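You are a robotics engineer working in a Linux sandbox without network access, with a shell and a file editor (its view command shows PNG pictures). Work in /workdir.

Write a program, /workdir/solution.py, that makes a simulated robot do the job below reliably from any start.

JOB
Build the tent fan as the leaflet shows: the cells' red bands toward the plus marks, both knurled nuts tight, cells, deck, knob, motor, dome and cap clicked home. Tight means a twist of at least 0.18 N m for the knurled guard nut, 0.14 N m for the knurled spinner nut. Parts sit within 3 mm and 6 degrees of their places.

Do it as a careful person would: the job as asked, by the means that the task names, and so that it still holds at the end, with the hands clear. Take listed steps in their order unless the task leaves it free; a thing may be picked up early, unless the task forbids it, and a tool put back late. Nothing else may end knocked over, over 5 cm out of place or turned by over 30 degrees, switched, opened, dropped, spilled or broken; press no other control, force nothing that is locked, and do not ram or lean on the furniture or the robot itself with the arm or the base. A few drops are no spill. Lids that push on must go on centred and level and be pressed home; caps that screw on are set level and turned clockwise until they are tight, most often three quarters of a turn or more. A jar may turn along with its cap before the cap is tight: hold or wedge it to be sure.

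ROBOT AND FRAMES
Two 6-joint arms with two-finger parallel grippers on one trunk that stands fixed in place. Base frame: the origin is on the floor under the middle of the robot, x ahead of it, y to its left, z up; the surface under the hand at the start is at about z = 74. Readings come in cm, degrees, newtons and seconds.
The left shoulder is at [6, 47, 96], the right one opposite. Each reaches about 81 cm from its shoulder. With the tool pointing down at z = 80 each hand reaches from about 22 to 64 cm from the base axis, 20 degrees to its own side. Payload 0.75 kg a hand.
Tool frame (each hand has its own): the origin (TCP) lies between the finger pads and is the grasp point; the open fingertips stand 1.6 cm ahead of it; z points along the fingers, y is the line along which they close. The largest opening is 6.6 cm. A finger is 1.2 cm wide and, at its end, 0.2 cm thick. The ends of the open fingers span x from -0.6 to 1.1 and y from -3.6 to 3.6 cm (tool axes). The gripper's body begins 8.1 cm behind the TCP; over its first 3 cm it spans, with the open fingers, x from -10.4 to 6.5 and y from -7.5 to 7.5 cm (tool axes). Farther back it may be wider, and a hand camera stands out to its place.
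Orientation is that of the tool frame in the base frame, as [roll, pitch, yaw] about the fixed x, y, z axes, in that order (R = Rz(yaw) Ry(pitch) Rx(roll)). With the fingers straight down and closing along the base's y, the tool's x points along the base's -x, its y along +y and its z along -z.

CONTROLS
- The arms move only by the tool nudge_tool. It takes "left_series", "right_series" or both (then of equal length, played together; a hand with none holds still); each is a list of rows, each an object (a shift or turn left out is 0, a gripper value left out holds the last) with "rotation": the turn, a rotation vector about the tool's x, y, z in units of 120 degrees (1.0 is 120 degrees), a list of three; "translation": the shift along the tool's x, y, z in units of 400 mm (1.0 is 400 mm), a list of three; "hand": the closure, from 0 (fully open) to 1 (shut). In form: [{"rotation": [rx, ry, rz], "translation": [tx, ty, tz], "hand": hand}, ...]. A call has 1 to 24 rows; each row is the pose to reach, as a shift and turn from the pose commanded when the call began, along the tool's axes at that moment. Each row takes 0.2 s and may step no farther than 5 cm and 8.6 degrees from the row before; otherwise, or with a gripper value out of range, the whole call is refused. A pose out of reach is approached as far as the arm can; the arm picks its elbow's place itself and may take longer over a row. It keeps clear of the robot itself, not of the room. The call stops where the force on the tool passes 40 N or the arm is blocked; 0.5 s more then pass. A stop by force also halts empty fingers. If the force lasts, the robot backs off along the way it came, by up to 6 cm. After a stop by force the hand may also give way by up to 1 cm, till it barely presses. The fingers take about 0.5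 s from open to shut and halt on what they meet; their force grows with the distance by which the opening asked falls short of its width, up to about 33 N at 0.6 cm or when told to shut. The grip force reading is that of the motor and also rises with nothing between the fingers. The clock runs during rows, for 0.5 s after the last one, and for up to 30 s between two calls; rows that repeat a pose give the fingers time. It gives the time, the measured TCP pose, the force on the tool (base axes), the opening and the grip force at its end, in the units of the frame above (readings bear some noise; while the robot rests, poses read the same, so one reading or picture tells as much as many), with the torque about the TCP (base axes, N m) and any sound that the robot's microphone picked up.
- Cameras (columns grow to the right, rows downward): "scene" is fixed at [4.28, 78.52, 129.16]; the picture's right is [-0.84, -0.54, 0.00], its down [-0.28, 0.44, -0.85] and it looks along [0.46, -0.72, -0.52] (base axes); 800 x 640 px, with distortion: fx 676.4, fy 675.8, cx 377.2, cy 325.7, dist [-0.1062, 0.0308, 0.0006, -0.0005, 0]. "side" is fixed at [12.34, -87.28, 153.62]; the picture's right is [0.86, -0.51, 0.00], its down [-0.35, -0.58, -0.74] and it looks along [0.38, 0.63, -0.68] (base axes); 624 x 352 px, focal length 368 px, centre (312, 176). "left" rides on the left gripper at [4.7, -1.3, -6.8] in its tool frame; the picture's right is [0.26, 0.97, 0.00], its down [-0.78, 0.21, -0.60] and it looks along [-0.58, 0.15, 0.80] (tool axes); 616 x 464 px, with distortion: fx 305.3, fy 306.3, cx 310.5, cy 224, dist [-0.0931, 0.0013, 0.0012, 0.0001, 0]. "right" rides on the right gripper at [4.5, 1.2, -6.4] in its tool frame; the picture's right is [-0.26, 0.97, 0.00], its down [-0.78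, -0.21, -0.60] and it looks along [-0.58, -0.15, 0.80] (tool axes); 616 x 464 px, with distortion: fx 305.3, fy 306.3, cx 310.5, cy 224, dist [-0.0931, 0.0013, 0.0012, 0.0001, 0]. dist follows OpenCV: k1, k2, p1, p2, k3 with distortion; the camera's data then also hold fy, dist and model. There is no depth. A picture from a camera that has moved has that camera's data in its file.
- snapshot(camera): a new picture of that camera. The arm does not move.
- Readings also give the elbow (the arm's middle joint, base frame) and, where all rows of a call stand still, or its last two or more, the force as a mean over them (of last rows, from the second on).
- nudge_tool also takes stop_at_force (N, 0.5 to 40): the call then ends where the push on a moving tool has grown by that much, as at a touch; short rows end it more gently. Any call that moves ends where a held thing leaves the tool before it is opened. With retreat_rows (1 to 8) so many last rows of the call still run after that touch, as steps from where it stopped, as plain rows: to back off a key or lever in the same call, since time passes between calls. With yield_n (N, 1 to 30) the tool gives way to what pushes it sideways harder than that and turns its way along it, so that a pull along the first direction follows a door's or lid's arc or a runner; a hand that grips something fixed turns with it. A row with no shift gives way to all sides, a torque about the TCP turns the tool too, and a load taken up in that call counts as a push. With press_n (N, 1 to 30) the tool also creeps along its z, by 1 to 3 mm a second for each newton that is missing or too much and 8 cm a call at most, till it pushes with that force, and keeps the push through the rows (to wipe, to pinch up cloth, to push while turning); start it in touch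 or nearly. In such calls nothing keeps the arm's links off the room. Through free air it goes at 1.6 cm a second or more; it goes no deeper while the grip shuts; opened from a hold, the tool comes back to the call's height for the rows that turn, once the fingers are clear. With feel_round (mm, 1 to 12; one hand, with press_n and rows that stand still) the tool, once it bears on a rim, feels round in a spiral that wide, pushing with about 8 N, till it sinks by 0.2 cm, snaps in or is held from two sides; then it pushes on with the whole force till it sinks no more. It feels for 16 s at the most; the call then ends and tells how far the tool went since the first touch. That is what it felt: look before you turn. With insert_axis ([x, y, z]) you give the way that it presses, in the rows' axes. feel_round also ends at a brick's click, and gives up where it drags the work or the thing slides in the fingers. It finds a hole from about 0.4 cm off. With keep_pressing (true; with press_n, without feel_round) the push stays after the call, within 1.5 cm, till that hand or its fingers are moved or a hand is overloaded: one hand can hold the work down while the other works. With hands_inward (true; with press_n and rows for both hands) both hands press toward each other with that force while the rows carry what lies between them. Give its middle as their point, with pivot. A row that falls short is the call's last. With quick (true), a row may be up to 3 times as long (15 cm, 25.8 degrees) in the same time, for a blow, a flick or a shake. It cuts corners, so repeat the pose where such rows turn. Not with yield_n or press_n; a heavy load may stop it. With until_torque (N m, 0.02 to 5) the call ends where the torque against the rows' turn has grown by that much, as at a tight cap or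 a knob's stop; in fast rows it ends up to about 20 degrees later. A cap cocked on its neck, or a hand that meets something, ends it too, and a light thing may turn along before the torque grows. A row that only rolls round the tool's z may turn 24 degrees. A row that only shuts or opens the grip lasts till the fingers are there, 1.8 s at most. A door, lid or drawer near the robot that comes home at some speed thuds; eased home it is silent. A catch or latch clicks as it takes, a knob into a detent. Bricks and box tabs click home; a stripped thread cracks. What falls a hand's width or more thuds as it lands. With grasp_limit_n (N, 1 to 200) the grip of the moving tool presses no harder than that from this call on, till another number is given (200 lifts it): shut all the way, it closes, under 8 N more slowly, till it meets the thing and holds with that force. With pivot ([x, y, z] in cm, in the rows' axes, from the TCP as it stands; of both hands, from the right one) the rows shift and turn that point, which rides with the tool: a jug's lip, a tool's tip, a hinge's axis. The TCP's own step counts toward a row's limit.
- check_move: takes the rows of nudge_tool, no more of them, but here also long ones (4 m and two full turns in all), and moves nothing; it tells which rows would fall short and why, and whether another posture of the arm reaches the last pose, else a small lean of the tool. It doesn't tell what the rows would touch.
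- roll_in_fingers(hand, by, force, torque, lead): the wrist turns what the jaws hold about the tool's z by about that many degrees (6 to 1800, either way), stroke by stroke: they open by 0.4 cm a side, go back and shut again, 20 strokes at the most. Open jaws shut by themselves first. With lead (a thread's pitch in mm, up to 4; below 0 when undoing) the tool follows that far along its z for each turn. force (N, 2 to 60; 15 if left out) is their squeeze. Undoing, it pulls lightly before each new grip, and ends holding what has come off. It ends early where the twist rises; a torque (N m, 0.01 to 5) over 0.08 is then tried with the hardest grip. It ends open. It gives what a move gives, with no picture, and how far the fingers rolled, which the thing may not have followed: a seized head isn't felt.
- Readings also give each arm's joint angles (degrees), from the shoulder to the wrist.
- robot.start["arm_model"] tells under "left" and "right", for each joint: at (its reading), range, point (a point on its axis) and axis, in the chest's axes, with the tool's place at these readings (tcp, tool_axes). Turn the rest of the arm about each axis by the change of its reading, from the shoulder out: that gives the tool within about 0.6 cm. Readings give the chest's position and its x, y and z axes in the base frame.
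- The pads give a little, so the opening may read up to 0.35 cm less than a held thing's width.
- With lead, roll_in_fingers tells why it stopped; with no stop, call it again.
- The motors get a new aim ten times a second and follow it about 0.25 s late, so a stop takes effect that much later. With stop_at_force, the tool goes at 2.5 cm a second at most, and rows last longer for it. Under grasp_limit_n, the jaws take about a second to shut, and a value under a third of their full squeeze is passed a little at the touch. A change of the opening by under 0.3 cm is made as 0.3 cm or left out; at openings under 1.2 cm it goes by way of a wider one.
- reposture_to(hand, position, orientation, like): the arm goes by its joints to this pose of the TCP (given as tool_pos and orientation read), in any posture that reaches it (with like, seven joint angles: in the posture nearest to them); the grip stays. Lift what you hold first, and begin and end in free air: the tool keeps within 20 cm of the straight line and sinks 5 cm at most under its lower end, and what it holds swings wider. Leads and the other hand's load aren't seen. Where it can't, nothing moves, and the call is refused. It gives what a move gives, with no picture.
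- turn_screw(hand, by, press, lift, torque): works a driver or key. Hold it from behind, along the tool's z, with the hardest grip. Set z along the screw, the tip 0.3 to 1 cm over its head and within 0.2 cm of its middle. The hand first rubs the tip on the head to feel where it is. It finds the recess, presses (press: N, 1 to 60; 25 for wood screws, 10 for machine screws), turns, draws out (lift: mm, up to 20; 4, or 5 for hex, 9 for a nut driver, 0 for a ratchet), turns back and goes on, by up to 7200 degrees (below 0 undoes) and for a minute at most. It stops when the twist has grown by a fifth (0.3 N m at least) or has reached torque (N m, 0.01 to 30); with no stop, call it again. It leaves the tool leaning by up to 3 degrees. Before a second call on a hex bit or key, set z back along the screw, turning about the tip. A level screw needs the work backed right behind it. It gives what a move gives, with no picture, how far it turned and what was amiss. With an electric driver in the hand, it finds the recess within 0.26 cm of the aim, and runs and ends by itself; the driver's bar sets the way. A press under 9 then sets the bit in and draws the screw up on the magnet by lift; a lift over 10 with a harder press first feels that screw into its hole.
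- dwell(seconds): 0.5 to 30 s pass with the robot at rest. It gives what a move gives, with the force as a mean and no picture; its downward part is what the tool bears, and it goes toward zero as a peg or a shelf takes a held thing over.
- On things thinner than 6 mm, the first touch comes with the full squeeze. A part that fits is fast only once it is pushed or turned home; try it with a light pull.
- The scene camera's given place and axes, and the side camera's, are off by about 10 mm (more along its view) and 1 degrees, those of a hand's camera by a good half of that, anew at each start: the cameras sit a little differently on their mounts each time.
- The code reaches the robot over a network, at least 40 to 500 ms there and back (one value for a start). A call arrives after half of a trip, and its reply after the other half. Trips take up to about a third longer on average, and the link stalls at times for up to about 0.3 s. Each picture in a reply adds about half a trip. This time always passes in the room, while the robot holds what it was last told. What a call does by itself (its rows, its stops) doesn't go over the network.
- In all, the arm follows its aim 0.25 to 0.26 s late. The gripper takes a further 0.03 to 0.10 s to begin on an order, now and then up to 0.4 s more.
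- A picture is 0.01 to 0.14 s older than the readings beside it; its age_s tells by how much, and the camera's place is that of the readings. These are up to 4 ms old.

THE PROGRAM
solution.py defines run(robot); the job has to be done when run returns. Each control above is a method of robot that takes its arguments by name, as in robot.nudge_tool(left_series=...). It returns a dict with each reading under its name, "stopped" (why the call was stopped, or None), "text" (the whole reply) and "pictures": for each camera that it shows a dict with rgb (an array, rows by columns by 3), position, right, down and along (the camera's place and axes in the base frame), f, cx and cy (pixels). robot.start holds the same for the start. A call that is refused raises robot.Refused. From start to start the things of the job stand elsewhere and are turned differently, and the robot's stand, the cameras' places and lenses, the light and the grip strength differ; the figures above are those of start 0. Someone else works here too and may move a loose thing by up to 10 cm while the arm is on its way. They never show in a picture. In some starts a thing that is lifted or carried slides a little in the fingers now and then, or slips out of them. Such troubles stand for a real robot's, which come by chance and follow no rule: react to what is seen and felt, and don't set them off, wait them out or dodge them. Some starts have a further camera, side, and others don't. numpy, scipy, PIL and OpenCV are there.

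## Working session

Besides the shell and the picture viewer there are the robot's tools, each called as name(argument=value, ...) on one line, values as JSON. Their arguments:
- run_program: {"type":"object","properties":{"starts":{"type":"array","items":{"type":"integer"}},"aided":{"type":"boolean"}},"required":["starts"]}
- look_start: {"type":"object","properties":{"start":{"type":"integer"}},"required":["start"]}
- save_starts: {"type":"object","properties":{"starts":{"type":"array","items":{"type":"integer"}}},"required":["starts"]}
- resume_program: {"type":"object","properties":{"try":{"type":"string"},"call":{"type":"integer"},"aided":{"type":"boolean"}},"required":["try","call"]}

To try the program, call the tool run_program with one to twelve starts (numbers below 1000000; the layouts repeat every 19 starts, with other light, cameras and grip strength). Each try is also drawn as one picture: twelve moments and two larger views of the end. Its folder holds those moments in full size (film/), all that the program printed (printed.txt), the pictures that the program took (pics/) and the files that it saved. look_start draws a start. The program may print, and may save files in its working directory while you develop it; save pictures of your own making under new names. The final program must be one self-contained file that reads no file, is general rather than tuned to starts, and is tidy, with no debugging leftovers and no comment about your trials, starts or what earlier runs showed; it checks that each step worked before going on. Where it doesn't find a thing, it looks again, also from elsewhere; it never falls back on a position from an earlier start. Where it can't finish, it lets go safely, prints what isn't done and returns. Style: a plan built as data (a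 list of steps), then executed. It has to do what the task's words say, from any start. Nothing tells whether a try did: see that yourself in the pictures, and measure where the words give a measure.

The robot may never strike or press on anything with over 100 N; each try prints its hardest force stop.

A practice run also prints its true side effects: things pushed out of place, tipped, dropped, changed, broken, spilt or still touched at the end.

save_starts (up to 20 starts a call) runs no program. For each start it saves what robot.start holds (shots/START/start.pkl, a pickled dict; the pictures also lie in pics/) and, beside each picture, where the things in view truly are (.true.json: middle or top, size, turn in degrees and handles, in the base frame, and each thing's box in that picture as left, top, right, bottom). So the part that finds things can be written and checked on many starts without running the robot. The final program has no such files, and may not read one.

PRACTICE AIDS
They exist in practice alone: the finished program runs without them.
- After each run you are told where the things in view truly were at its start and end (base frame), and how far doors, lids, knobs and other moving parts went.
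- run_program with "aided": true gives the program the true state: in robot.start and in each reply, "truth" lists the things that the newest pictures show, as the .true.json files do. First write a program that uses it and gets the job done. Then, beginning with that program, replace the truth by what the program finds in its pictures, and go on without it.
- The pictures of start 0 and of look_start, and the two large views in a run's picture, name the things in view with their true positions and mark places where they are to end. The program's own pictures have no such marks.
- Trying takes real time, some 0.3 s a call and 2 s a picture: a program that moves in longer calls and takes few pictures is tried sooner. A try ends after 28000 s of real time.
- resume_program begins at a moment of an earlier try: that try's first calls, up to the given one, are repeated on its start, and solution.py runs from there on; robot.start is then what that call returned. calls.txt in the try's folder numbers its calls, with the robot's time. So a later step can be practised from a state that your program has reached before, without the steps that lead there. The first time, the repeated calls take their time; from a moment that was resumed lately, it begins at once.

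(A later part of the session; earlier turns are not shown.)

```bash
cd /workdir && cat src/h_search.py src/i_sight.py src/j_room.py
```

```text
# ---------------------------------------------------------------- searching a picture for parts

GRID = 0.3
HIDDEN = 9.0


def pattern_of(bodies):
    """Sample points of what shows of these bodies from above, by paint; the table rings them."""
    reach = max(norm(carry(frame, shape.points)[:, :2], axis=1).max() for shape, frame in bodies) + 1.0
    axis = np.arange(-reach, reach, 0.15)
    ground = np.stack([*np.meshgrid(axis, axis), np.zeros((len(axis),) * 2)], 2).reshape(-1, 3)
    eye = pose(200 * Z, DOWN)
    rays = carry(inv(eye), ground) / 200
    depth, paint, _, owner = cast(rays, [(shape, inv(eye) @ frame) for shape, frame in bodies])
    points = carry(eye, rays * np.minimum(depth, 200)[:, None])
    away = 0.15 * cv2.distanceTransform((owner < 0).reshape(len(axis), -1).astype(np.uint8), cv2.DIST_L2, 3).ravel()
    points[owner < 0, 2], paint[paint == PAINT["finger"]] = points[:, 2].max(), PAINT["black"]
    groups = {index: points[(paint == index) & ((owner >= 0) | (np.abs(away - 0.7) < 0.2))] for index in set(paint)}
    return {index: np.random.default_rng(0).permutation(group)[:int(min(2 * len(group) ** 0.5, 40))]
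            for index, group in groups.items() if len(group) > 12}


def likeness(tones, paint, rivals=()):
    """The chance that colours are those of this paint and none of its rivals'."""
    odds = {index: np.exp(-0.5 * tone_misfit(tones, index)) / LEEWAY[index].prod() ** 0.5 for index in {paint, *rivals}}
    return np.where(tones[..., 0] < HIDDEN, odds[paint] / (sum(odds.values()) + 1.5), 0.3).astype(np.float32)


class Ground:
    """A picture laid out over the table, without what some bodies hide."""

    def __init__(self, picture, camera, hiding):
        self.picture, self.back, self.layers = picture, inv(camera), {}
        reach = 1.3 * (camera[2, 3] - TABLE)
        self.cells = np.stack(np.meshgrid(*(np.arange(at - reach, at + reach, GRID) for at in camera[:2, 3])), 2)
        coarse = np.mgrid[2:picture.size[1]:4, 2:picture.size[0]:4][::-1].transpose(1, 2, 0)
        hidden = (cast(picture.rays(coarse), hiding)[3] >= 0).reshape(coarse.shape[:2]).astype(np.uint8)
        self.tones = picture.tones(cv2.GaussianBlur(picture.rgb, (0, 0), 0.7)).astype(np.float32)
        self.tones[cv2.resize(cv2.dilate(hidden, np.ones((3, 3))), picture.size) > 0] = HIDDEN

    def tones_at(self, points):
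        seen = carry(self.back, points)
        pixels = np.where(seen[..., 2:] > 0.55 * norm(seen, axis=-1, keepdims=True), self.picture.project(seen), -9)
        return cv2.remap(self.tones, pixels.astype(np.float32), None, cv2.INTER_NEAREST, borderValue=(HIDDEN,) * 3)

    def layer(self, height):
        if height not in self.layers:
            self.layers[height] = self.tones_at(np.insert(self.cells, 2, TABLE + height, 2))
        return self.layers[height]

    def in_the_open(self, pattern, frame):
        """Whether nearly all of a pattern is in sight there, and mostly with the table round it."""
        table = PAINT["table"]
        ring = carry(frame, [pattern[table], pattern[table] * (1, 1, 0)])
        inner = carry(frame, [np.concatenate([points for paint, points in pattern.items() if paint != table])])
        return ((self.tones_at(inner)[..., 0] < HIDDEN).mean() > 0.8
                and likeness(self.tones_at(ring), table, pattern).max(0).mean() > 0.5)

    def candidates(self, pattern, yaws, count):
        """The likeliest poses of a pattern on the table, each with its score."""
        pad, maps, (rows, columns) = int(12 / GRID), {}, self.cells.shape[:2]
        heights = {paint: np.round(points[:, 2] * 2) / 2 for paint, points in pattern.items()}
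        for paint in pattern:
            for height in set(heights[paint]):
                levels = (height, 0.0) if paint == PAINT["table"] else (height,)
                chance = np.max([likeness(self.layer(level), paint, pattern) for level in levels], 0)
                maps[paint, height] = np.pad(cv2.dilate(chance, np.ones((2, 2))), pad)
        scores, total = np.ones((len(yaws), rows, columns), np.float32), sum(map(len, pattern.values()))
        for score, yaw in zip(scores, yaws):
            for paint, points in pattern.items():
                cells = np.round(carry(turn(Z, yaw), points)[:, :2] / GRID + 0.5).astype(int) + pad
                hits = sum(maps[paint, height][y:y + rows, x:x + columns] for (x, y), height in zip(cells, heights[paint]))
                score *= (hits / len(points) + 0.02) ** (len(points) / total)
        found = []
        for _ in range(count):
            yaw, row, column = np.unravel_index(scores.argmax(), scores.shape)
            found.append((pose((*self.cells[row, column], TABLE), yaw=yaws[yaw]), scores[yaw, row, column]))
            alike = np.abs(wrap(yaws - yaws[yaw])) < 50
            scores[alike, max(row - 7, 0):row + 8, max(column - 7, 0):column + 8] = 0
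        return [(frame, score) for frame, score in found if self.in_the_open(pattern, frame)]


class Table:
    """Where things can be put down, and the leaflet or wall that leans back behind that."""

    CELLS = np.stack([*np.meshgrid(np.arange(110.0), np.arange(-90.0, 90)), np.full((180, 110), TABLE)], 2)

    def __init__(self, grounds):
        tones = np.array([ground.tones_at(self.CELLS) for ground in grounds])
        blue = (likeness(tones, PAINT["table"], [PAINT["grey"], PAINT["black"]]) > 0.6).any(0)
        white = (likeness(tones, PAINT["white"], [PAINT["table"]]) > 0.6).any(0) & ~blue
        blue, white = (cv2.morphologyEx(mask.astype(np.uint8), cv2.MORPH_OPEN, np.ones((size, size)))
                       for mask, size in ((blue, 3), (white, 2)))
        _, patches, sizes, _ = cv2.connectedComponentsWithStats(blue)
        top = np.isin(patches, 1 + np.flatnonzero(sizes[1:, cv2.CC_STAT_AREA] > 150)).astype(np.uint8)
        top = cv2.fillConvexPoly(top, cv2.convexHull(cv2.findNonZero(top)), 1)
        white[:, :60] = 0
        white &= cv2.erode(cv2.dilate(top, np.ones((1, 9))), np.ones((7, 1)))
        feet = np.array([self.CELLS[row, white[row].argmax()] for row in np.flatnonzero(white.any(1))]).reshape(-1, 3)
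        self.wall = np.concatenate([feet + (0.55 * height, 0, height) for height in range(24)])
        top[np.maximum.accumulate(cv2.dilate(white, np.ones((5, 3))), axis=1) > 0] = 0
        self.inset = cv2.distanceTransform(top, cv2.DIST_L2, 5)

    def room(self, place):
        """How far a place is from the top's edge and the leaflet."""
        return self.inset[round(place[1]) + 90, round(place[0])] - 1


# ---------------------------------------------------------------- following the parts in pictures

GOOD_FIT = 0.5
SURE_FIT = 0.7
NUDGED = spread_of((0.3, 0.3, 0.01), (0.05, 0.05, 3.0))
SLID = spread_of(0.2, 3.0)
ANYWHERE = spread_of((3.0, 3.0, 0.02), (0.05, 0.05, 10.0))
# The turn about its own axis after which a part looks the same, and the ways that it can rest on the table.
PERIOD = dict(base=360, board=360, deck=360, motor=90, propeller=72, bowl=18, dome=18)
MOTOR_LYING = pose((-2.0, 0, 1.63)) @ turn(Y, 90)
RESTS = dict(cell=[pose(0.9 * Z) @ turn(X, -90)],
             motor=[MOTOR_LYING, pose(X) @ turn(Y, 15.5) @ pose(-X) @ MOTOR_LYING, pose()])


def lying(frame):
    return abs(frame[2, 2]) < 0.5


class Part(Body):
    """A part that lies on the table (no parent), is in a hand, or sits in the base."""

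    def __init__(self, kind):
        super().__init__(np.eye(4), None, SHAPES[kind])
        self.kind, self.period, self.rests = kind, PERIOD.get(kind, 5), RESTS.get(kind, [pose()])
        self.known, self.placed, self.seat, self.quality = False, False, None, 0.0

    def carrier(self):
        """The part that this one moves with."""
        return self.parent if self.seat else self

    def middle(self):
        return carry(self.world(), self.shape.middle)

    def twins(self, frame):
        return [frame @ turn(Z, yaw) for yaw in range(0, 360, self.period)]

    def twin_of(self, frame):
        """Of the poses that look like this one, the nearest to the part's own."""
        return max(self.twins(frame), key=lambda twin: np.trace(self.world()[:3, :3].T @ twin[:3, :3]))

    def misplaced(self, frame):
        return gap(self.world(), self.twin_of(frame))

    def rest_on_table(self, belief, frame, spread):
        """Takes the part to rest on the table, in the way that is most like this pose."""
        rest = min(self.rests, key=lambda rest: abs(rest[2, 2] - frame[2, 2]))
        axes = aligning(frame[:3, 2], about_z(yaw_of(frame[:3, 2]) - yaw_of(rest[:3, 2])) @ rest[:3, 2]) @ frame[:3, :3]
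        place = carry(frame, self.shape.middle) - axes @ self.shape.middle
        belief.reset(self, pose((*place[:2], TABLE + rest[2, 3]), axes), None, spread)
        if lying(rest):
            belief.spread[self.slot, self.slot] += spread_of(0.03, (1.0, 1.0, 8.0))
        self.known, self.seat = True, None


def evidence(fit, spread):
    """Log likelihood of a fit, for a body known within this spread."""
    mixing = np.eye(6) + fit.stiffness @ spread
    return 0.5 * (fit.pull @ spread @ np.linalg.solve(mixing, fit.pull) - np.linalg.slogdet(mixing)[1])


class View:
    """One picture of a hand's camera; the fingers and the known parts in it correct the belief."""

    def __init__(self, hand, parts):
        self.hand, self.belief, self.parts = hand, hand.belief, parts
        self.picture, self.q, self.fits = hand.snapshot(), hand.q, {}
        self.track(hand.fingers)
        for part in sorted(parts, key=lambda part: (part is not hand.load, -part.shape.radius)):
            if part.known and self.in_field(part):
                self.track(part)

    def in_field(self, part):
        middle = carry(inv(self.hand.camera.world()), part.middle())
        return middle[2] > 3 and norm(middle) < 55 and angle(middle, Z) < 60 and self.picture.inside(
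            self.picture.project(middle), -0.5 * part.shape.radius * self.picture.focal[0] / middle[2])

    def others(self, body):
        back = inv(self.hand.camera.world())
        bodies = [self.hand.fingers] + [part for part in self.parts if part.known]
        return [(other.shape, back @ other.world()) for other in bodies if other is not body]

    def fit(self, shape, frame, spread, others):
        return fit_edges(self.picture, others, shape, frame, spread, self.hand.camera.world()[2, :3])

    def track(self, body, leeway=1.0, found=None):
        """Fits a body where it is expected or was found; if it seems to have been moved, its old place is given up."""
        frame, slopes = self.belief.relative(body, self.hand.camera)
        still = moved = slopes @ self.belief.spread @ slopes.T + MODEL_NOISE
        if body is not self.hand.fingers:
            carrier = body.carrier()
            shift = self.belief.in_own_axes(carrier, leeway ** 2 * (SLID if carrier.parent else NUDGED))
            moved = still + slopes[:, carrier.slot] @ shift @ slopes[:, carrier.slot].T
        start, spread = (frame, moved) if found is None else (found, spread_of(0.15, 1.5))
        fit = self.fit(body.shape, start, spread, self.others(body))
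        vague = body is not self.hand.fingers and np.trace(spread[:3, :3]) > 1.0
        if vague and (fit.share < SURE_FIT or fit.count < 40):
            fit = fit._replace(share=0.0)
        self.fits[body] = fit
        if fit.share > GOOD_FIT:
            fit = fit._replace(pull=fit.pull + fit.stiffness @ pose_step(inv(frame) @ start))
            if evidence(fit, moved) > evidence(fit, still) + 6:
                self.belief.spread[carrier.slot, carrier.slot] += shift
            self.belief.fuse(slopes, MODEL_NOISE, fit.stiffness, fit.pull)
        return fit.share > GOOD_FIT

    def shows(self, part, share=GOOD_FIT):
        return part in self.fits and self.fits[part].share > share

    def edges_of(self, part):
        """How many points on the edges of a part and of those fitted to it should show, and how many do."""
        fits = [self.fits[other] for other in self.parts if other.carrier() is part and other in self.fits]
        return sum(fit.count for fit in fits), sum(fit.count * fit.share for fit in fits)

    def has(self, part, share=GOOD_FIT):
        expected, found = self.edges_of(part)
        return found > share * expected

    def edges_after(self, part, shift):
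        """How many points on a part's edges would show past the fingers and their load after a shift of the hand."""
        camera = self.hand.camera.world()
        bodies = [(part.shape, inv(camera) @ shifted(part.world(), -shift))]
        bodies += [(body.shape, inv(camera) @ body.world()) for body in (self.hand.fingers, self.hand.load)]
        return Outline(self.picture, bodies, 0, camera[2, :3], 0).count

    def search(self, kinds):
        """Looks all over the picture for loose parts of these kinds, the large ones first."""
        camera = self.hand.camera.world()
        fingers = [(self.hand.fingers.shape, inv(camera) @ self.hand.local)]
        ground = Ground(self.picture, camera, fingers)
        for kind in sorted(kinds, key=lambda kind: -SHAPES[kind].radius):
            loose = [part for part in self.parts if part.kind == kind and part.parent is None]
            taken = [part for part in self.parts if part.parent is None and part.kind != kind and self.shows(part, SURE_FIT)]
            for quality, seen in self.finds(ground, loose, fingers) if loose else ():
                frame = self.hand.camera.world() @ seen
                middle = carry(frame, SHAPES[kind].middle)
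                if loose and all(norm((middle - part.middle())[:2]) > max(0.7 * part.shape.radius, 1.6) for part in taken):
                    part = min(loose, key=lambda part: self.doubt(part, frame))
                    if self.doubt(part, frame) < 14 or quality > part.quality and not self.shows(part, SURE_FIT):
                        self.adopt(part, frame)
                        part.quality = quality
                        taken.append(loose.pop(loose.index(part)))

    def marker(self, part):
        """The base is told by its deck, once that is on."""
        return next((other for other in self.parts if other.parent is part and other.kind == "deck"), part)

    def finds(self, ground, loose, fingers):
        """The quality and the pose in the camera's frame of each good fit of a kind of part, the best first."""
        part, marker, found = loose[0], self.marker(loose[0]), []
        members = {other: inv(part.world()) @ other.world() for other in self.parts if part in (other, other.parent)}
        for rest in part.rests:
            pattern = pattern_of([(member.shape, rest @ place) for member, place in members.items()])
            span = 360 if lying(rest) else part.period
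            for frame, score in ground.candidates(pattern, np.arange(0, span, np.clip(span / 6, 5, 12)), 3 + len(loose)):
                seen = {member: ground.back @ frame @ rest @ place for member, place in members.items()}
                turning = adjoint(pose(axes=(frame @ rest @ members[marker])[:3, :3].T))
                fit = self.fit(marker.shape, seen.pop(marker), turning @ spread_of((0.3, 0.3, 0.5), (1.5, 1.5, 5.0)) @ turning.T,
                               fingers + [(member.shape, place) for member, place in seen.items()])
                if fit.share > SURE_FIT and fit.count >= 12:
                    found.append((fit.share + score, fit.frame @ inv(members[marker])))
        return sorted(found, key=lambda find: -find[0])

    def doubt(self, part, frame):
        """How unlikely it is that a find is this part."""
        if not part.known:
            return 9.0
        distance = norm((carry(frame, part.shape.middle) - part.middle())[:2])
        if distance > 2 and self.shows(part, SURE_FIT):
            return math.inf
        crossing = angle(frame[:3, 2], part.world()[:3, 2])
        return distance + min(crossing, 180 - crossing, 20) / 4

    def adopt(self, part, frame):
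        marker, frame = self.marker(part), part.twin_of(frame)
        distance, degrees = gap(part.world(), frame)
        if not part.known or degrees > 11:
            part.rest_on_table(self.belief, frame, ANYWHERE)
        elif distance < 1.0 and self.shows(marker, SURE_FIT):
            return
        self.track(marker, 20.0, inv(self.hand.camera.world()) @ frame @ inv(part.world()) @ marker.world())

    def ground(self):
        """The table as this picture shows it, by what is known now."""
        camera = self.hand.tool_at(self.q) @ self.hand.camera.local
        bodies = [(part.shape, inv(camera) @ part.world()) for part in self.parts if part.known]
        return Ground(self.picture, camera, bodies + [(self.hand.fingers.shape, inv(self.hand.camera.local))])


# ---------------------------------------------------------------- room for the hand

FINGER = dict(z=(-8.1, -5.0, -3.7, 1.55), front=(2.0, 2.8, 1.95, 0.9), back=(-3.2, -2.35, -2.0, -0.25),
              inner=(1.0, 0.85, 0.55, 0.0), outer=(3.2, 2.6, 2.45, 0.2))
HAND_BOXES = np.array([[(-7.5, -7.5, -22.0), (6.0, 7.5, -8.1)], [(-10.4, -3.5, -16.0), (0.0, 3.5, -9.8)],
                       [(2.5, -3.8, -11.0), (6.6, 3.8, -5.8)]])
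HAND_CORNERS = np.array([(x, y, z) for box in HAND_BOXES for x in box[:, 0] for y in box[:, 1] for z in box[:, 2]])


def box_distance(points, low, high):
    beyond = np.maximum(low - points, points - high)
    return norm(np.maximum(beyond, 0), axis=1) + np.minimum(beyond.max(1), 0)


def finger_distance(points, width):
    x, side, z = points[:, 0], np.abs(points[:, 1]) - width / 2, points[:, 2]
    front, back, inner, outer = (np.interp(z, FINGER["z"], FINGER[key]) for key in ("front", "back", "inner", "outer"))
    return np.maximum.reduce([x - front, back - x, 0.9 * (side - outer), inner - side, z - TIPS[2]])


def hand_room(tool, width, points):
    """The least distance of the hand from these points and of its body from the table; the body's counts less."""
    local = carry(inv(tool), points)
    local = local[(np.abs(local + 8 * Z) < 18).all(1)]
    body = min([box_distance(local, *box).min(initial=9) for box in HAND_BOXES]
               + [carry(tool, HAND_CORNERS)[:, 2].min() - TABLE])
    return min(finger_distance(local, width).min(initial=9), body - 0.5)


def part_room(shape, frame, points):
    """The least distance of a part's bounding box, or cylinder if it is round, from these points."""
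    local, low, high = carry(inv(frame), points), shape.points.min(0), shape.points.max(0)
    across = norm(shape.points[:, :2], axis=1).max()
    round_distance = np.maximum(norm(local[:, :2], axis=1) - across, np.maximum(low[2] - local[:, 2], local[:, 2] - high[2]))
    return np.maximum(box_distance(local, low, high), round_distance).min(initial=9)


def raised(hand, tool, height):
    """Joint angles for the tool so much higher, drawn in toward the shoulder as far as need be."""
    tool = shifted(tool, Z * height)
    inward = unit((shoulder(hand.side) - tool[:3, 3]) * (1, 1, 0))
    for distance in np.arange(0, 25, 0.5):
        q = hand.joints_for(shifted(tool, inward * distance))
        if q[2] > JOINT_RANGE[2, 0] + 8:
            break
    return q


def laden_room(hand, tool, points):
    """The least distance of a hand and its load from these points and from the table."""
    least = min(hand_room(tool, hand.width, points), carry(tool, TIPS)[2] - TABLE)
    if hand.load:
        shape, frame = hand.load.shape, tool @ hand.load.local
        least = min(least, part_room(shape, frame, points), carry(frame, shape.points)[:, 2].min() - TABLE)
    return least


def travel(hand, goal, points, margin=1.5):
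    """Goes to these joint angles, rising on the way no higher than is needed to pass over everything."""
    def room(q):
        return laden_room(hand, hand.tool_at(q), points)

    needed, best = min(margin, room(hand.q) - 0.05, room(goal) - 0.05), None
    for height in (0, 2, 4, 7, 10, 14, 18, 23):
        level = min(hand.local[2, 3], hand.tool_at(goal)[2, 3]) + height
        stops = [raised(hand, tool, level - tool[2, 3]) for tool in (hand.local, hand.tool_at(goal))
                 if tool[2, 3] < level - 0.5] + [goal]
        path = [q for a, b in zip([hand.q] + stops, stops) for q in between(hand.side, a, b, 2.5)]
        if all(reachable(q, -3) for q in stops):
            level_part = [q for q in path if hand.tool_at(q)[2, 3] > level - 1.0]
            short = max(needed - min(map(room, path)), (margin if height else 0) - min(map(room, level_part), default=0))
            if best is None or short < best[0] - 0.1:
                best = short, stops
            if short <= 0:
                break
    if best is None or best[0] > margin:
        raise Trouble(f"the {hand.side} arm finds no free way")
    hand.follow(best[1], 3.0 if hand.load else 4.5)
```

```bash
cd /workdir && cat src/k_grasps.py src/l_bench.py src/m_moves.py
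```

```text
# ---------------------------------------------------------------- choosing grasps

# width and force: between the fingers; height: of the fingertips on the upright part; middle: where on
# its axis a lying part is taken; places: x, y and the yaw at which the fingers close along y.
Grip = namedtuple("Grip", "width force height middle places")
ACROSS = [(0, 0, yaw) for yaw in range(0, 180, 15)]
WALLS = [(*carry(turn(Z, yaw), (along, -6.345, 0))[:2], yaw) for yaw in (0, 90, 270) for along in (-4.4, -2.2, 0, 2.2, 4.4)]
RIM = [(*carry(turn(Z, yaw), (0, -7.4, 0))[:2], yaw) for yaw in range(0, 360, 15)]
GRIPS = dict(
    base=Grip(0.31, 200, 1.6, None, WALLS), cell=Grip(1.8, 25, 0.0, 0.0, ACROSS),
    board=Grip(1.34, 25, 0.3, None, [(-1.02, 0, 0)]), deck=Grip(4.8, 200, 0.95, None, ACROSS),
    knob=Grip(2.2, 25, 0.25, 0.7, ACROSS), motor=Grip(3.3, 200, 1.4, 2.1, ACROSS),
    sleeve=Grip(5.74, 15, 1.2, 1.4, ACROSS), bowl=Grip(0.31, 200, 2.3, None, RIM),
    nut=Grip(4.14, 25, 0.2, 0.6, ACROSS), propeller=Grip(3.0, 25, 1.45, None, ACROSS),
    spinner=Grip(2.56, 25, 0.2, 0.7, ACROSS), dome=Grip(4.8, 200, 3.35, None, ACROSS),
    cap=Grip(4.2, 25, 0.72, 0.95, ACROSS))
MARGIN = 0.55
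# How far a grasp of a lying part may lean sideways, and how far the fingertips then reach past its axis.
LEANS = ((0, 0.45), (12, 0.45), (24, 0.45), (31, 0.38), (38, 0.3))


def open_width(part):
    return min(GRIPS[part.kind].width + 2 * MARGIN, OPENING)


def grasps_of(part, pitches):
    """Poses of the tool for taking a part where it is, each with a cost for its lean and its lever."""
    grip, frame = GRIPS[part.kind], part.world()
    if lying(frame):
        middle = carry(frame, Z * grip.middle)
        holds = [(pose(middle, DOWN, yaw_of(frame[:3, 2]) + flip) @ turn(X, sign * roll) @ pose(depth * Z), roll / 5)
                 for flip, sign in product((0, 180), (1, -1)) for roll, depth in LEANS if roll or sign > 0]
    else:
        holds = [(frame @ pose((x, y, grip.height), DOWN, yaw + flip), math.hypot(x, y) / 1.5)
                 for x, y, yaw in grip.places for flip in (0, 180)]
    return [(hold @ pose(-0.55 * abs(math.sin(math.radians(pitch))) * Z) @ turn(Y, pitch) @ pose(-TIPS),
             cost + abs(pitch) / 10 + (grip.width < 1) * (pitch / 10) ** 2) for hold, cost in holds for pitch in pitches]


def posture_cost(hand, tool):
    """How awkward a pose is for the arm."""
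    q = hand.joints_for(tool)
    if not reachable(q, 2):
        return math.inf
    return max(45 - q[2], 0) / 10 + max(30 - q[4], 0) / 10 + (q[3] / 70) ** 2 + (q[5] / 120) ** 2


def room_cost(tool, width, points):
    """How near the hand comes to other things at a pose and as it backs off from there."""
    room = min(hand_room(tool @ pose(-back * Z), width, points) for back in (0, 1.5, 4))
    tips = carry(tool, [TIPS + (x, y * (width / 2 + 0.2), 0) for x in (-0.5, 0.5) for y in (-1, 1)])
    scraping = max(TABLE + 0.05 - tips[:, 2].min(), 0)
    return math.inf if room < 0.05 or scraping > 0.5 else 8 * max(0.8 - room, 0) + 12 * scraping


def cheapest(options, extra_cost):
    """The option with the least sum of its own cost and the extra one; options are (thing, cost)."""
    best = None, math.inf
    for thing, cost in sorted(options, key=lambda option: option[1]):
        if cost >= best[1]:
            break
        cost += extra_cost(thing)
        if cost < best[1]:
            best = thing, cost
    return best


# ---------------------------------------------------------------- the bench: hands, parts and looking for them

KINDS = ("base", "cell", "cell", "cell", "cell", "board", "deck", "knob", "motor", "sleeve", "bowl", "nut",
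         "propeller", "spinner", "dome", "cap")
# Places on the left arm's side at which it looks, round by round; the right arm's are their mirror images.
SURVEY = (((38, 12), (57, 10), (60, 40), (38, 44)), ((48, 56), (32, 28), (50, 26), (66, 22), (48, -3), (32, -2)))


class Bench:
    """All that is known of the work."""

    def __init__(self, robot):
        self.belief, self.sounds = Belief(), []
        self.hands = [Hand(robot, self.belief, side, self.sounds) for side in SIDE]
        self.parts = [self.belief.add(Part(kind), np.zeros((6, 6))) for kind in KINDS]
        self.base, self.table, self.builder, self.site = self.parts[0], None, None, None

    def loose(self, kind=None):
        return [part for part in self.parts if part.parent is None and kind in (None, part.kind)]

    def points(self, *left_out):
        """What a hand must keep clear of."""
        clouds = [carry(part.world(), part.shape.cloud) for part in self.parts
                  if part.known and part not in left_out and part.parent not in self.hands]
        return np.concatenate([self.table.wall if self.table else np.zeros((0, 3)), *clouds])

    def park(self, hand):
        home = pose(shoulder(hand.side) + (20, 0, 6), DOWN)
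        if gap(hand.local, home)[0] > 4:
            travel(hand, hand.joints_for(home), self.points())

    def travel(self, hand, goal):
        for other in self.hands:
            if other is not hand:
                self.park(other)
        travel(hand, goal, self.points())

    def look(self, hand, kinds=()):
        """Takes a view, and searches it for these kinds of part and for those that are not where they were."""
        for part in self.parts:
            if part.seat and part.kind in ("bowl", "propeller", "dome"):
                self.belief.loosen(part, spread_of(0.01, (0.05, 0.05, 3.0)))
        view = View(hand, self.parts)
        gone = {part.kind for part in self.loose() if view.edges_of(part)[0] > 25 and not view.has(part)}
        if gone or kinds:
            view.search(gone | set(kinds))
        return view

    def look_at(self, hand, target, distance, kinds=(), roll=None):
        """Views a place from as straight above as the arm allows, in the part of the picture that the fingers leave."""
        line, points = hand.mount[:3, :3] @ unit((0, -0.2, 1)), self.points()
        facing, wanted = about_z(yaw_of(target - shoulder(hand.side))), hand.q.copy()
        wanted[5], options = wanted[5] if roll is None else roll, []
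        for out, aside, yaw in product((-15, 0, 15, 25, 35), range(-24, 25, 12), range(-165, 166, 15)):
            axes = facing @ about_y(-out) @ spin(X * math.radians(aside)) @ about_z(yaw) @ DOWN
            q = hand.joints_for(pose(target - axes @ (line * distance + hand.mount[:3, 3]), axes))
            if reachable(q, 5):
                options.append((q, max(angle(axes @ line, -Z), 8) + 0.05 * np.abs(q - wanted).sum()
                                + (0 if roll is None else 0.2 * abs(q[5] - roll))))
        q, _ = cheapest(options, lambda q: math.inf if hand_room(hand.tool_at(q), OPENING, points) < 2 else 0)
        if q is None:
            return None
        if not hand.load and hand.closure:
            hand.open_to(OPENING)
        self.travel(hand, q)
        return self.look(hand, kinds)

    def nearer_hand(self, place):
        """The builder if it reaches the place well, or else the hand whose shoulder is nearer."""
        return min(self.hands, key=lambda hand: max(reach_to(hand, place), 55) - (hand is self.builder))


def reach_to(hand, places):
    return norm(np.asarray(places)[..., :2] - shoulder(hand.side)[:2], axis=-1)


def survey(bench):
    """Looks over the table until every part is found; the first round also maps the table."""
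    for targets in SURVEY:
        views = []
        for hand, (x, y) in product(bench.hands, targets):
            missing = {part.kind for part in bench.parts if not part.known}
            if missing or not bench.table:
                views.append(bench.look_at(hand, np.array((x, -SIDE[hand.side] * y, TABLE)), 33,
                                           missing if bench.table else set(KINDS)))
        bench.table = bench.table or Table([view.ground() for view in views if view])
    missing = [part.kind for part in bench.parts if not part.known]
    if missing:
        raise Trouble("found no " + ", no ".join(missing))


def locate(bench, part):
    """Makes sure of where a loose part is and how it is turned; failing that, looks for it elsewhere."""
    for distance, roll in ((25, None), (36, None), (28, 90), (28, -90), (None, None), (25, None)):
        if distance is None:
            part.known = False
            survey(bench)
            continue
        hand = bench.nearer_hand(part.middle())
        view = bench.look_at(hand, part.middle(), distance, {part.kind}, roll)
        if view and part.known and view.has(part, SURE_FIT):
            return
    raise Trouble(f"the {part.kind} does not show")


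# ---------------------------------------------------------------- picking up, putting down, making room

SPOTS = np.array([(x, y, TABLE) for x in range(24, 70, 2) for y in range(-70, 71, 2)], float)
PITCHES = (0, -15, 15, -25, 25, -35, 35, -42, 42, -50, 50)
SITE_RADIUS = 9.3


def shows_load(view):
    return any(view.shows(view.hand.load) or view.track(view.hand.load, leeway) for leeway in (2.0, 4.0))


def holds(bench, hand):
    """Whether the load is still in the fingers; a thin wall between them has to be seen."""
    width = GRIPS[hand.load.kind].width
    return hand.width > min(width - 0.7, 1.0) if width > 1 else shows_load(bench.look(hand))


def in_hand(bench, hand):
    """Takes a view, which has to show the load in the fingers."""
    view = bench.look(hand)
    if hand.width < GRIPS[hand.load.kind].width - 0.7 or not shows_load(view):
        raise Trouble(f"the {hand.load.kind} is not in the fingers as it was")
    return view


def pick(bench, hand, part, tool):
    grasp, planned, grip = inv(part.world()) @ tool, part.middle(), GRIPS[part.kind]
    hand.open_to(open_width(part))
    bench.travel(hand, hand.joints_for(tool @ pose(-6 * Z)))
    for backs in ((2.5,), (1.0,), (0.3, 0.0)):
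        if not bench.look(hand).has(part) or norm(part.middle() - planned) > 1.2:
            raise Trouble(f"the {part.kind} is not where it was")
        for back in backs:
            hand.go(part.world() @ grasp @ pose(-back * Z))
    hand.shut(grip.force)
    if abs(hand.width - grip.width + 0.1) > 0.5:
        raise Trouble(f"the fingers missed the {part.kind}")
    bench.belief.attach(part, hand)
    bench.belief.loosen(part, SLID)
    hand.load = part
    hand.go(shifted(hand.local, 2.5 * Z))
    in_hand(bench, hand)


def withdraw(hand, distance):
    hand.go(hand.local @ pose(-distance * Z))


def put(bench, hand, frame):
    part = hand.load
    bench.travel(hand, hand.joints_for(shifted(frame, 2.5 * Z) @ inv(part.local)))
    shows_load(bench.look(hand))
    tool = frame @ inv(part.local)
    for height in (1.0, 0.3):
        hand.go(shifted(tool, height * Z))
    hand.push(shifted(tool, -0.2 * Z))
    hand.push(hand.local)
    hand.open_to(open_width(part))
    hand.load = None
    part.rest_on_table(bench.belief, part.world(), NUDGED)
    withdraw(hand, 5)


def footprint(part):
    """The radius of the room that a part needs on the table, with that for the fingers."""
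    across = norm((part.shape.points - part.shape.middle) @ part.rests[0][:2, :3].T, axis=1).max()
    return max(across + 0.7, GRIPS[part.kind].width / 2 + 3)


def distances(places, part):
    return cKDTree(carry(part.world(), part.shape.cloud)[:, :2]).query(np.asarray(places)[..., :2])[0]


def blockers(bench, part, place):
    return [other for other in bench.loose() if other is not part and distances(place, other) < footprint(part)]


def crowding(bench, part):
    """For each spot, the cost of moving what is in this part's way there; off the table it is endless."""
    radius = footprint(part)
    cost = np.array([0 if bench.table.room(spot) > radius - 0.5 else math.inf for spot in SPOTS])
    for other in bench.loose():
        if other is not part:
            short = radius - distances(SPOTS, other)
            cost += (short > 0) * (5 + other.shape.radius / 3) + np.clip(short + 2, 0, 2) / 5
    return cost


def choose_site(bench):
    """Chooses the arm that builds and the place where it does so with the least moving about."""
    best, crowded = math.inf, crowding(bench, bench.base)
    late = [part for part in bench.parts if KINDS.index(part.kind) > KINDS.index("bowl")]
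    crowded += sum(3.0 * (distances(SPOTS, part) < 17) for part in late)
    for hand in bench.hands:
        cost = crowded + (np.abs(reach_to(hand, SPOTS) - 43) / 5) ** 3 + np.maximum(28 - np.abs(SPOTS[:, 1]), 0) / 2
        cost += sum(3.0 for part in bench.parts if reach_to(hand, part.middle()) > 68)
        if cost.min() < best:
            best, bench.builder, bench.site = cost.min(), hand, SPOTS[cost.argmin()]
    if best == math.inf:
        raise Trouble("there is no room to build")


def remoteness(bench, part, places, reclining):
    """How much is left to do with a part that lies there before the builder can use it."""
    reach, from_site = reach_to(bench.builder, places), norm((places - bench.site)[..., :2], axis=-1)
    cost = np.interp(reach, (26, 34, 52, 57, 57.5, 68, 69, 120), (8, 0, 0, 1.5, 8, 11, 17, 22))
    if part is bench.base:
        return np.where(from_site < 1.5, 0, 9 + cost)
    if part.kind == "motor" and reclining:
        cost = np.interp(reach, (26, 44, 54, 60, 68, 69, 120), (32, 25, 21, 21, 26, 32, 37))
    return cost + np.maximum(21 - from_site, 0) / 3 + np.where(from_site < SITE_RADIUS + footprint(part), 99, 0)


def destinations(bench, hand, part, spoken_for, free):
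    """The best few poses in which this hand might put a part down, with their costs."""
    crowded, reach, options = crowding(bench, part), reach_to(hand, SPOTS), []
    for place, radius in spoken_for:
        crowded[norm((SPOTS - place)[:, :2], axis=1) < radius + footprint(part) - 1] = math.inf
    if free:
        crowded[crowded > 5] = math.inf
    for rest in part.rests[::2]:
        cost = crowded + remoteness(bench, part, SPOTS, lying(rest)) + norm(SPOTS - part.middle(), axis=1) / 50
        rank = cost + np.interp(reach, (24, 30, 57, 70, 72), (99, 0, 0, 5, 99))
        if lying(rest) and not hand.load:
            rank[norm(SPOTS - part.middle(), axis=1) < 6] = math.inf
        for _ in range(7):
            index = rank.argmin()
            if rank[index] > 90:
                break
            inward = yaw_of(shoulder(bench.builder.side) - SPOTS[index])
            for yaw in range(-180, 180, 15):
                frame = pose(SPOTS[index], yaw=inward + yaw) @ rest
                frame[:2, 3] += SPOTS[index, :2] - carry(frame, part.shape.middle)[:2]
                options.append((frame, cost[index] + (abs(yaw) / 15 if part.kind == "motor" and lying(rest) else 0)))
            rank[norm(SPOTS - SPOTS[index], axis=1) < 5] = math.inf
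    return options


def landing(hand, part, grasp, options, points):
    """The cheapest of these poses for a part so held; one that is stood up may lean a little and settle."""
    def eased(frame, cost):
        pointing = (frame @ grasp)[:3, 2]
        over = angle(pointing, -Z) - 47
        if over > 0 and lying(part.world()) and not lying(frame):
            edge = frame[:3, 3] + 1.3 * unit(pointing * (1, 1, 0))
            frame, cost = pose(edge) @ turn(np.cross(Z, pointing), min(over, 12)) @ pose(-edge) @ frame, cost + over / 4
        return frame, cost

    def cost_there(frame):
        cost = posture_cost(hand, frame @ grasp)
        return cost if cost == math.inf else cost + room_cost(frame @ grasp, open_width(part), points)
    upmost = min(part.twins(np.eye(4)), key=lambda twin: (part.rests[0] @ twin @ grasp)[2, 2])
    options = [(frame @ upmost if lying(frame) else frame, cost) for frame, cost in options]
    return cheapest([eased(*option) for option in options if (option[0] @ grasp)[2, 2] < -0.45], cost_there)


def set_down(bench, hand):
    part = hand.load
    frame, _ = landing(hand, part, inv(part.local), destinations(bench, hand, part, (), True), bench.points())
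    if frame is None:
        raise Trouble(f"there is no place to put the {part.kind} down")
    put(bench, hand, frame)


def plan_move(bench, part, spoken_for, points, worst):
    """The hand, its pose at the part and the part's next pose, or None if all cost more than worst."""
    best = None
    for hand in bench.hands:
        options = destinations(bench, hand, part, spoken_for, len(spoken_for) > 1) if reach_to(hand, part.middle()) < 84 else []
        least = min((cost for _, cost in options), default=math.inf)
        clear = points if spoken_for[1:] else bench.points(*(other for other in bench.loose() if other is not bench.base), part)
        grasps = [(tool, cost + posture_cost(hand, tool)) for tool, cost in grasps_of(part, PITCHES)] if options else []
        for tool, cost in sorted(grasps, key=lambda grasp: grasp[1]):
            if cost + least >= worst:
                break
            cost += room_cost(tool, open_width(part), points)
            if cost + least < worst:
                cheap = [(frame, there) for frame, there in options if cost + there < worst]
                frame, there = landing(hand, part, inv(part.world()) @ tool, cheap, clear)
                if cost + there < worst:
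                    best, worst = (hand, tool, frame), cost + there
    return best


def move(bench, part, spoken_for=()):
    """Takes a part to a better place, or else moves away one of the parts that hinder this."""
    plan = plan_move(bench, part, spoken_for, bench.points(part), 90)
    if plan:
        hand, tool, frame = plan
        claim = carry(frame, part.shape.middle), footprint(part)
        in_the_way = blockers(bench, part, claim[0])
    else:
        claim = part.middle(), footprint(part) + 3
        in_the_way = sorted((other for other in bench.loose() if other is not part and distances(claim[0], other) < 13
                             and not (other is bench.base and other.placed)), key=lambda other: distances(claim[0], other))
    if plan and not in_the_way:
        pick(bench, hand, part, tool)
        put(bench, hand, frame)
    elif in_the_way and len(spoken_for) < 2:
        locate(bench, in_the_way[0])
        move(bench, in_the_way[0], (*spoken_for, claim))
    else:
        raise Trouble(f"neither hand can move the {part.kind}")


def place_base(bench):
    for _ in range(10):
        locate(bench, bench.base)
        if norm((bench.base.middle() - bench.site)[:2]) < 3:
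            bench.base.placed = True
            return
        move(bench, bench.base)
    raise Trouble("the base does not get to its place")


def seating(bench, part, seat, grasp):
    """Of the twins of a seat, the one that suits the builder best with this grasp, and its cost."""
    def askew(tool):
        facing_in = max(-tool[:3, 0] @ seat.frame[:3, 3], 0)
        return angle(tool[:3, 2], seat.lean * X - Z) / 3 + facing_in / 2
    return cheapest([(twin, askew(twin @ grasp)) for twin in part.twins(seat.frame)],
                    lambda twin: posture_cost(bench.builder, bench.base.world() @ twin @ grasp))


def fetch(bench, part, seat):
    """Gets a part into the builder's fingers from straight above, moving it first if need be."""
    hand = bench.builder
    for _ in range(8):
        locate(bench, part)
        points, back = bench.points(part), inv(part.world())
        grasps = [(tool, cost + posture_cost(hand, tool)) for tool, cost in grasps_of(part, (0,))]
        tool, cost = cheapest(grasps, lambda tool: room_cost(tool, open_width(part), points)
                              + seating(bench, part, seat, back @ tool)[1])
        if cost < 14:
            return pick(bench, hand, part, tool)
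        move(bench, part)
    raise Trouble(f"the {part.kind} does not get within reach")
```

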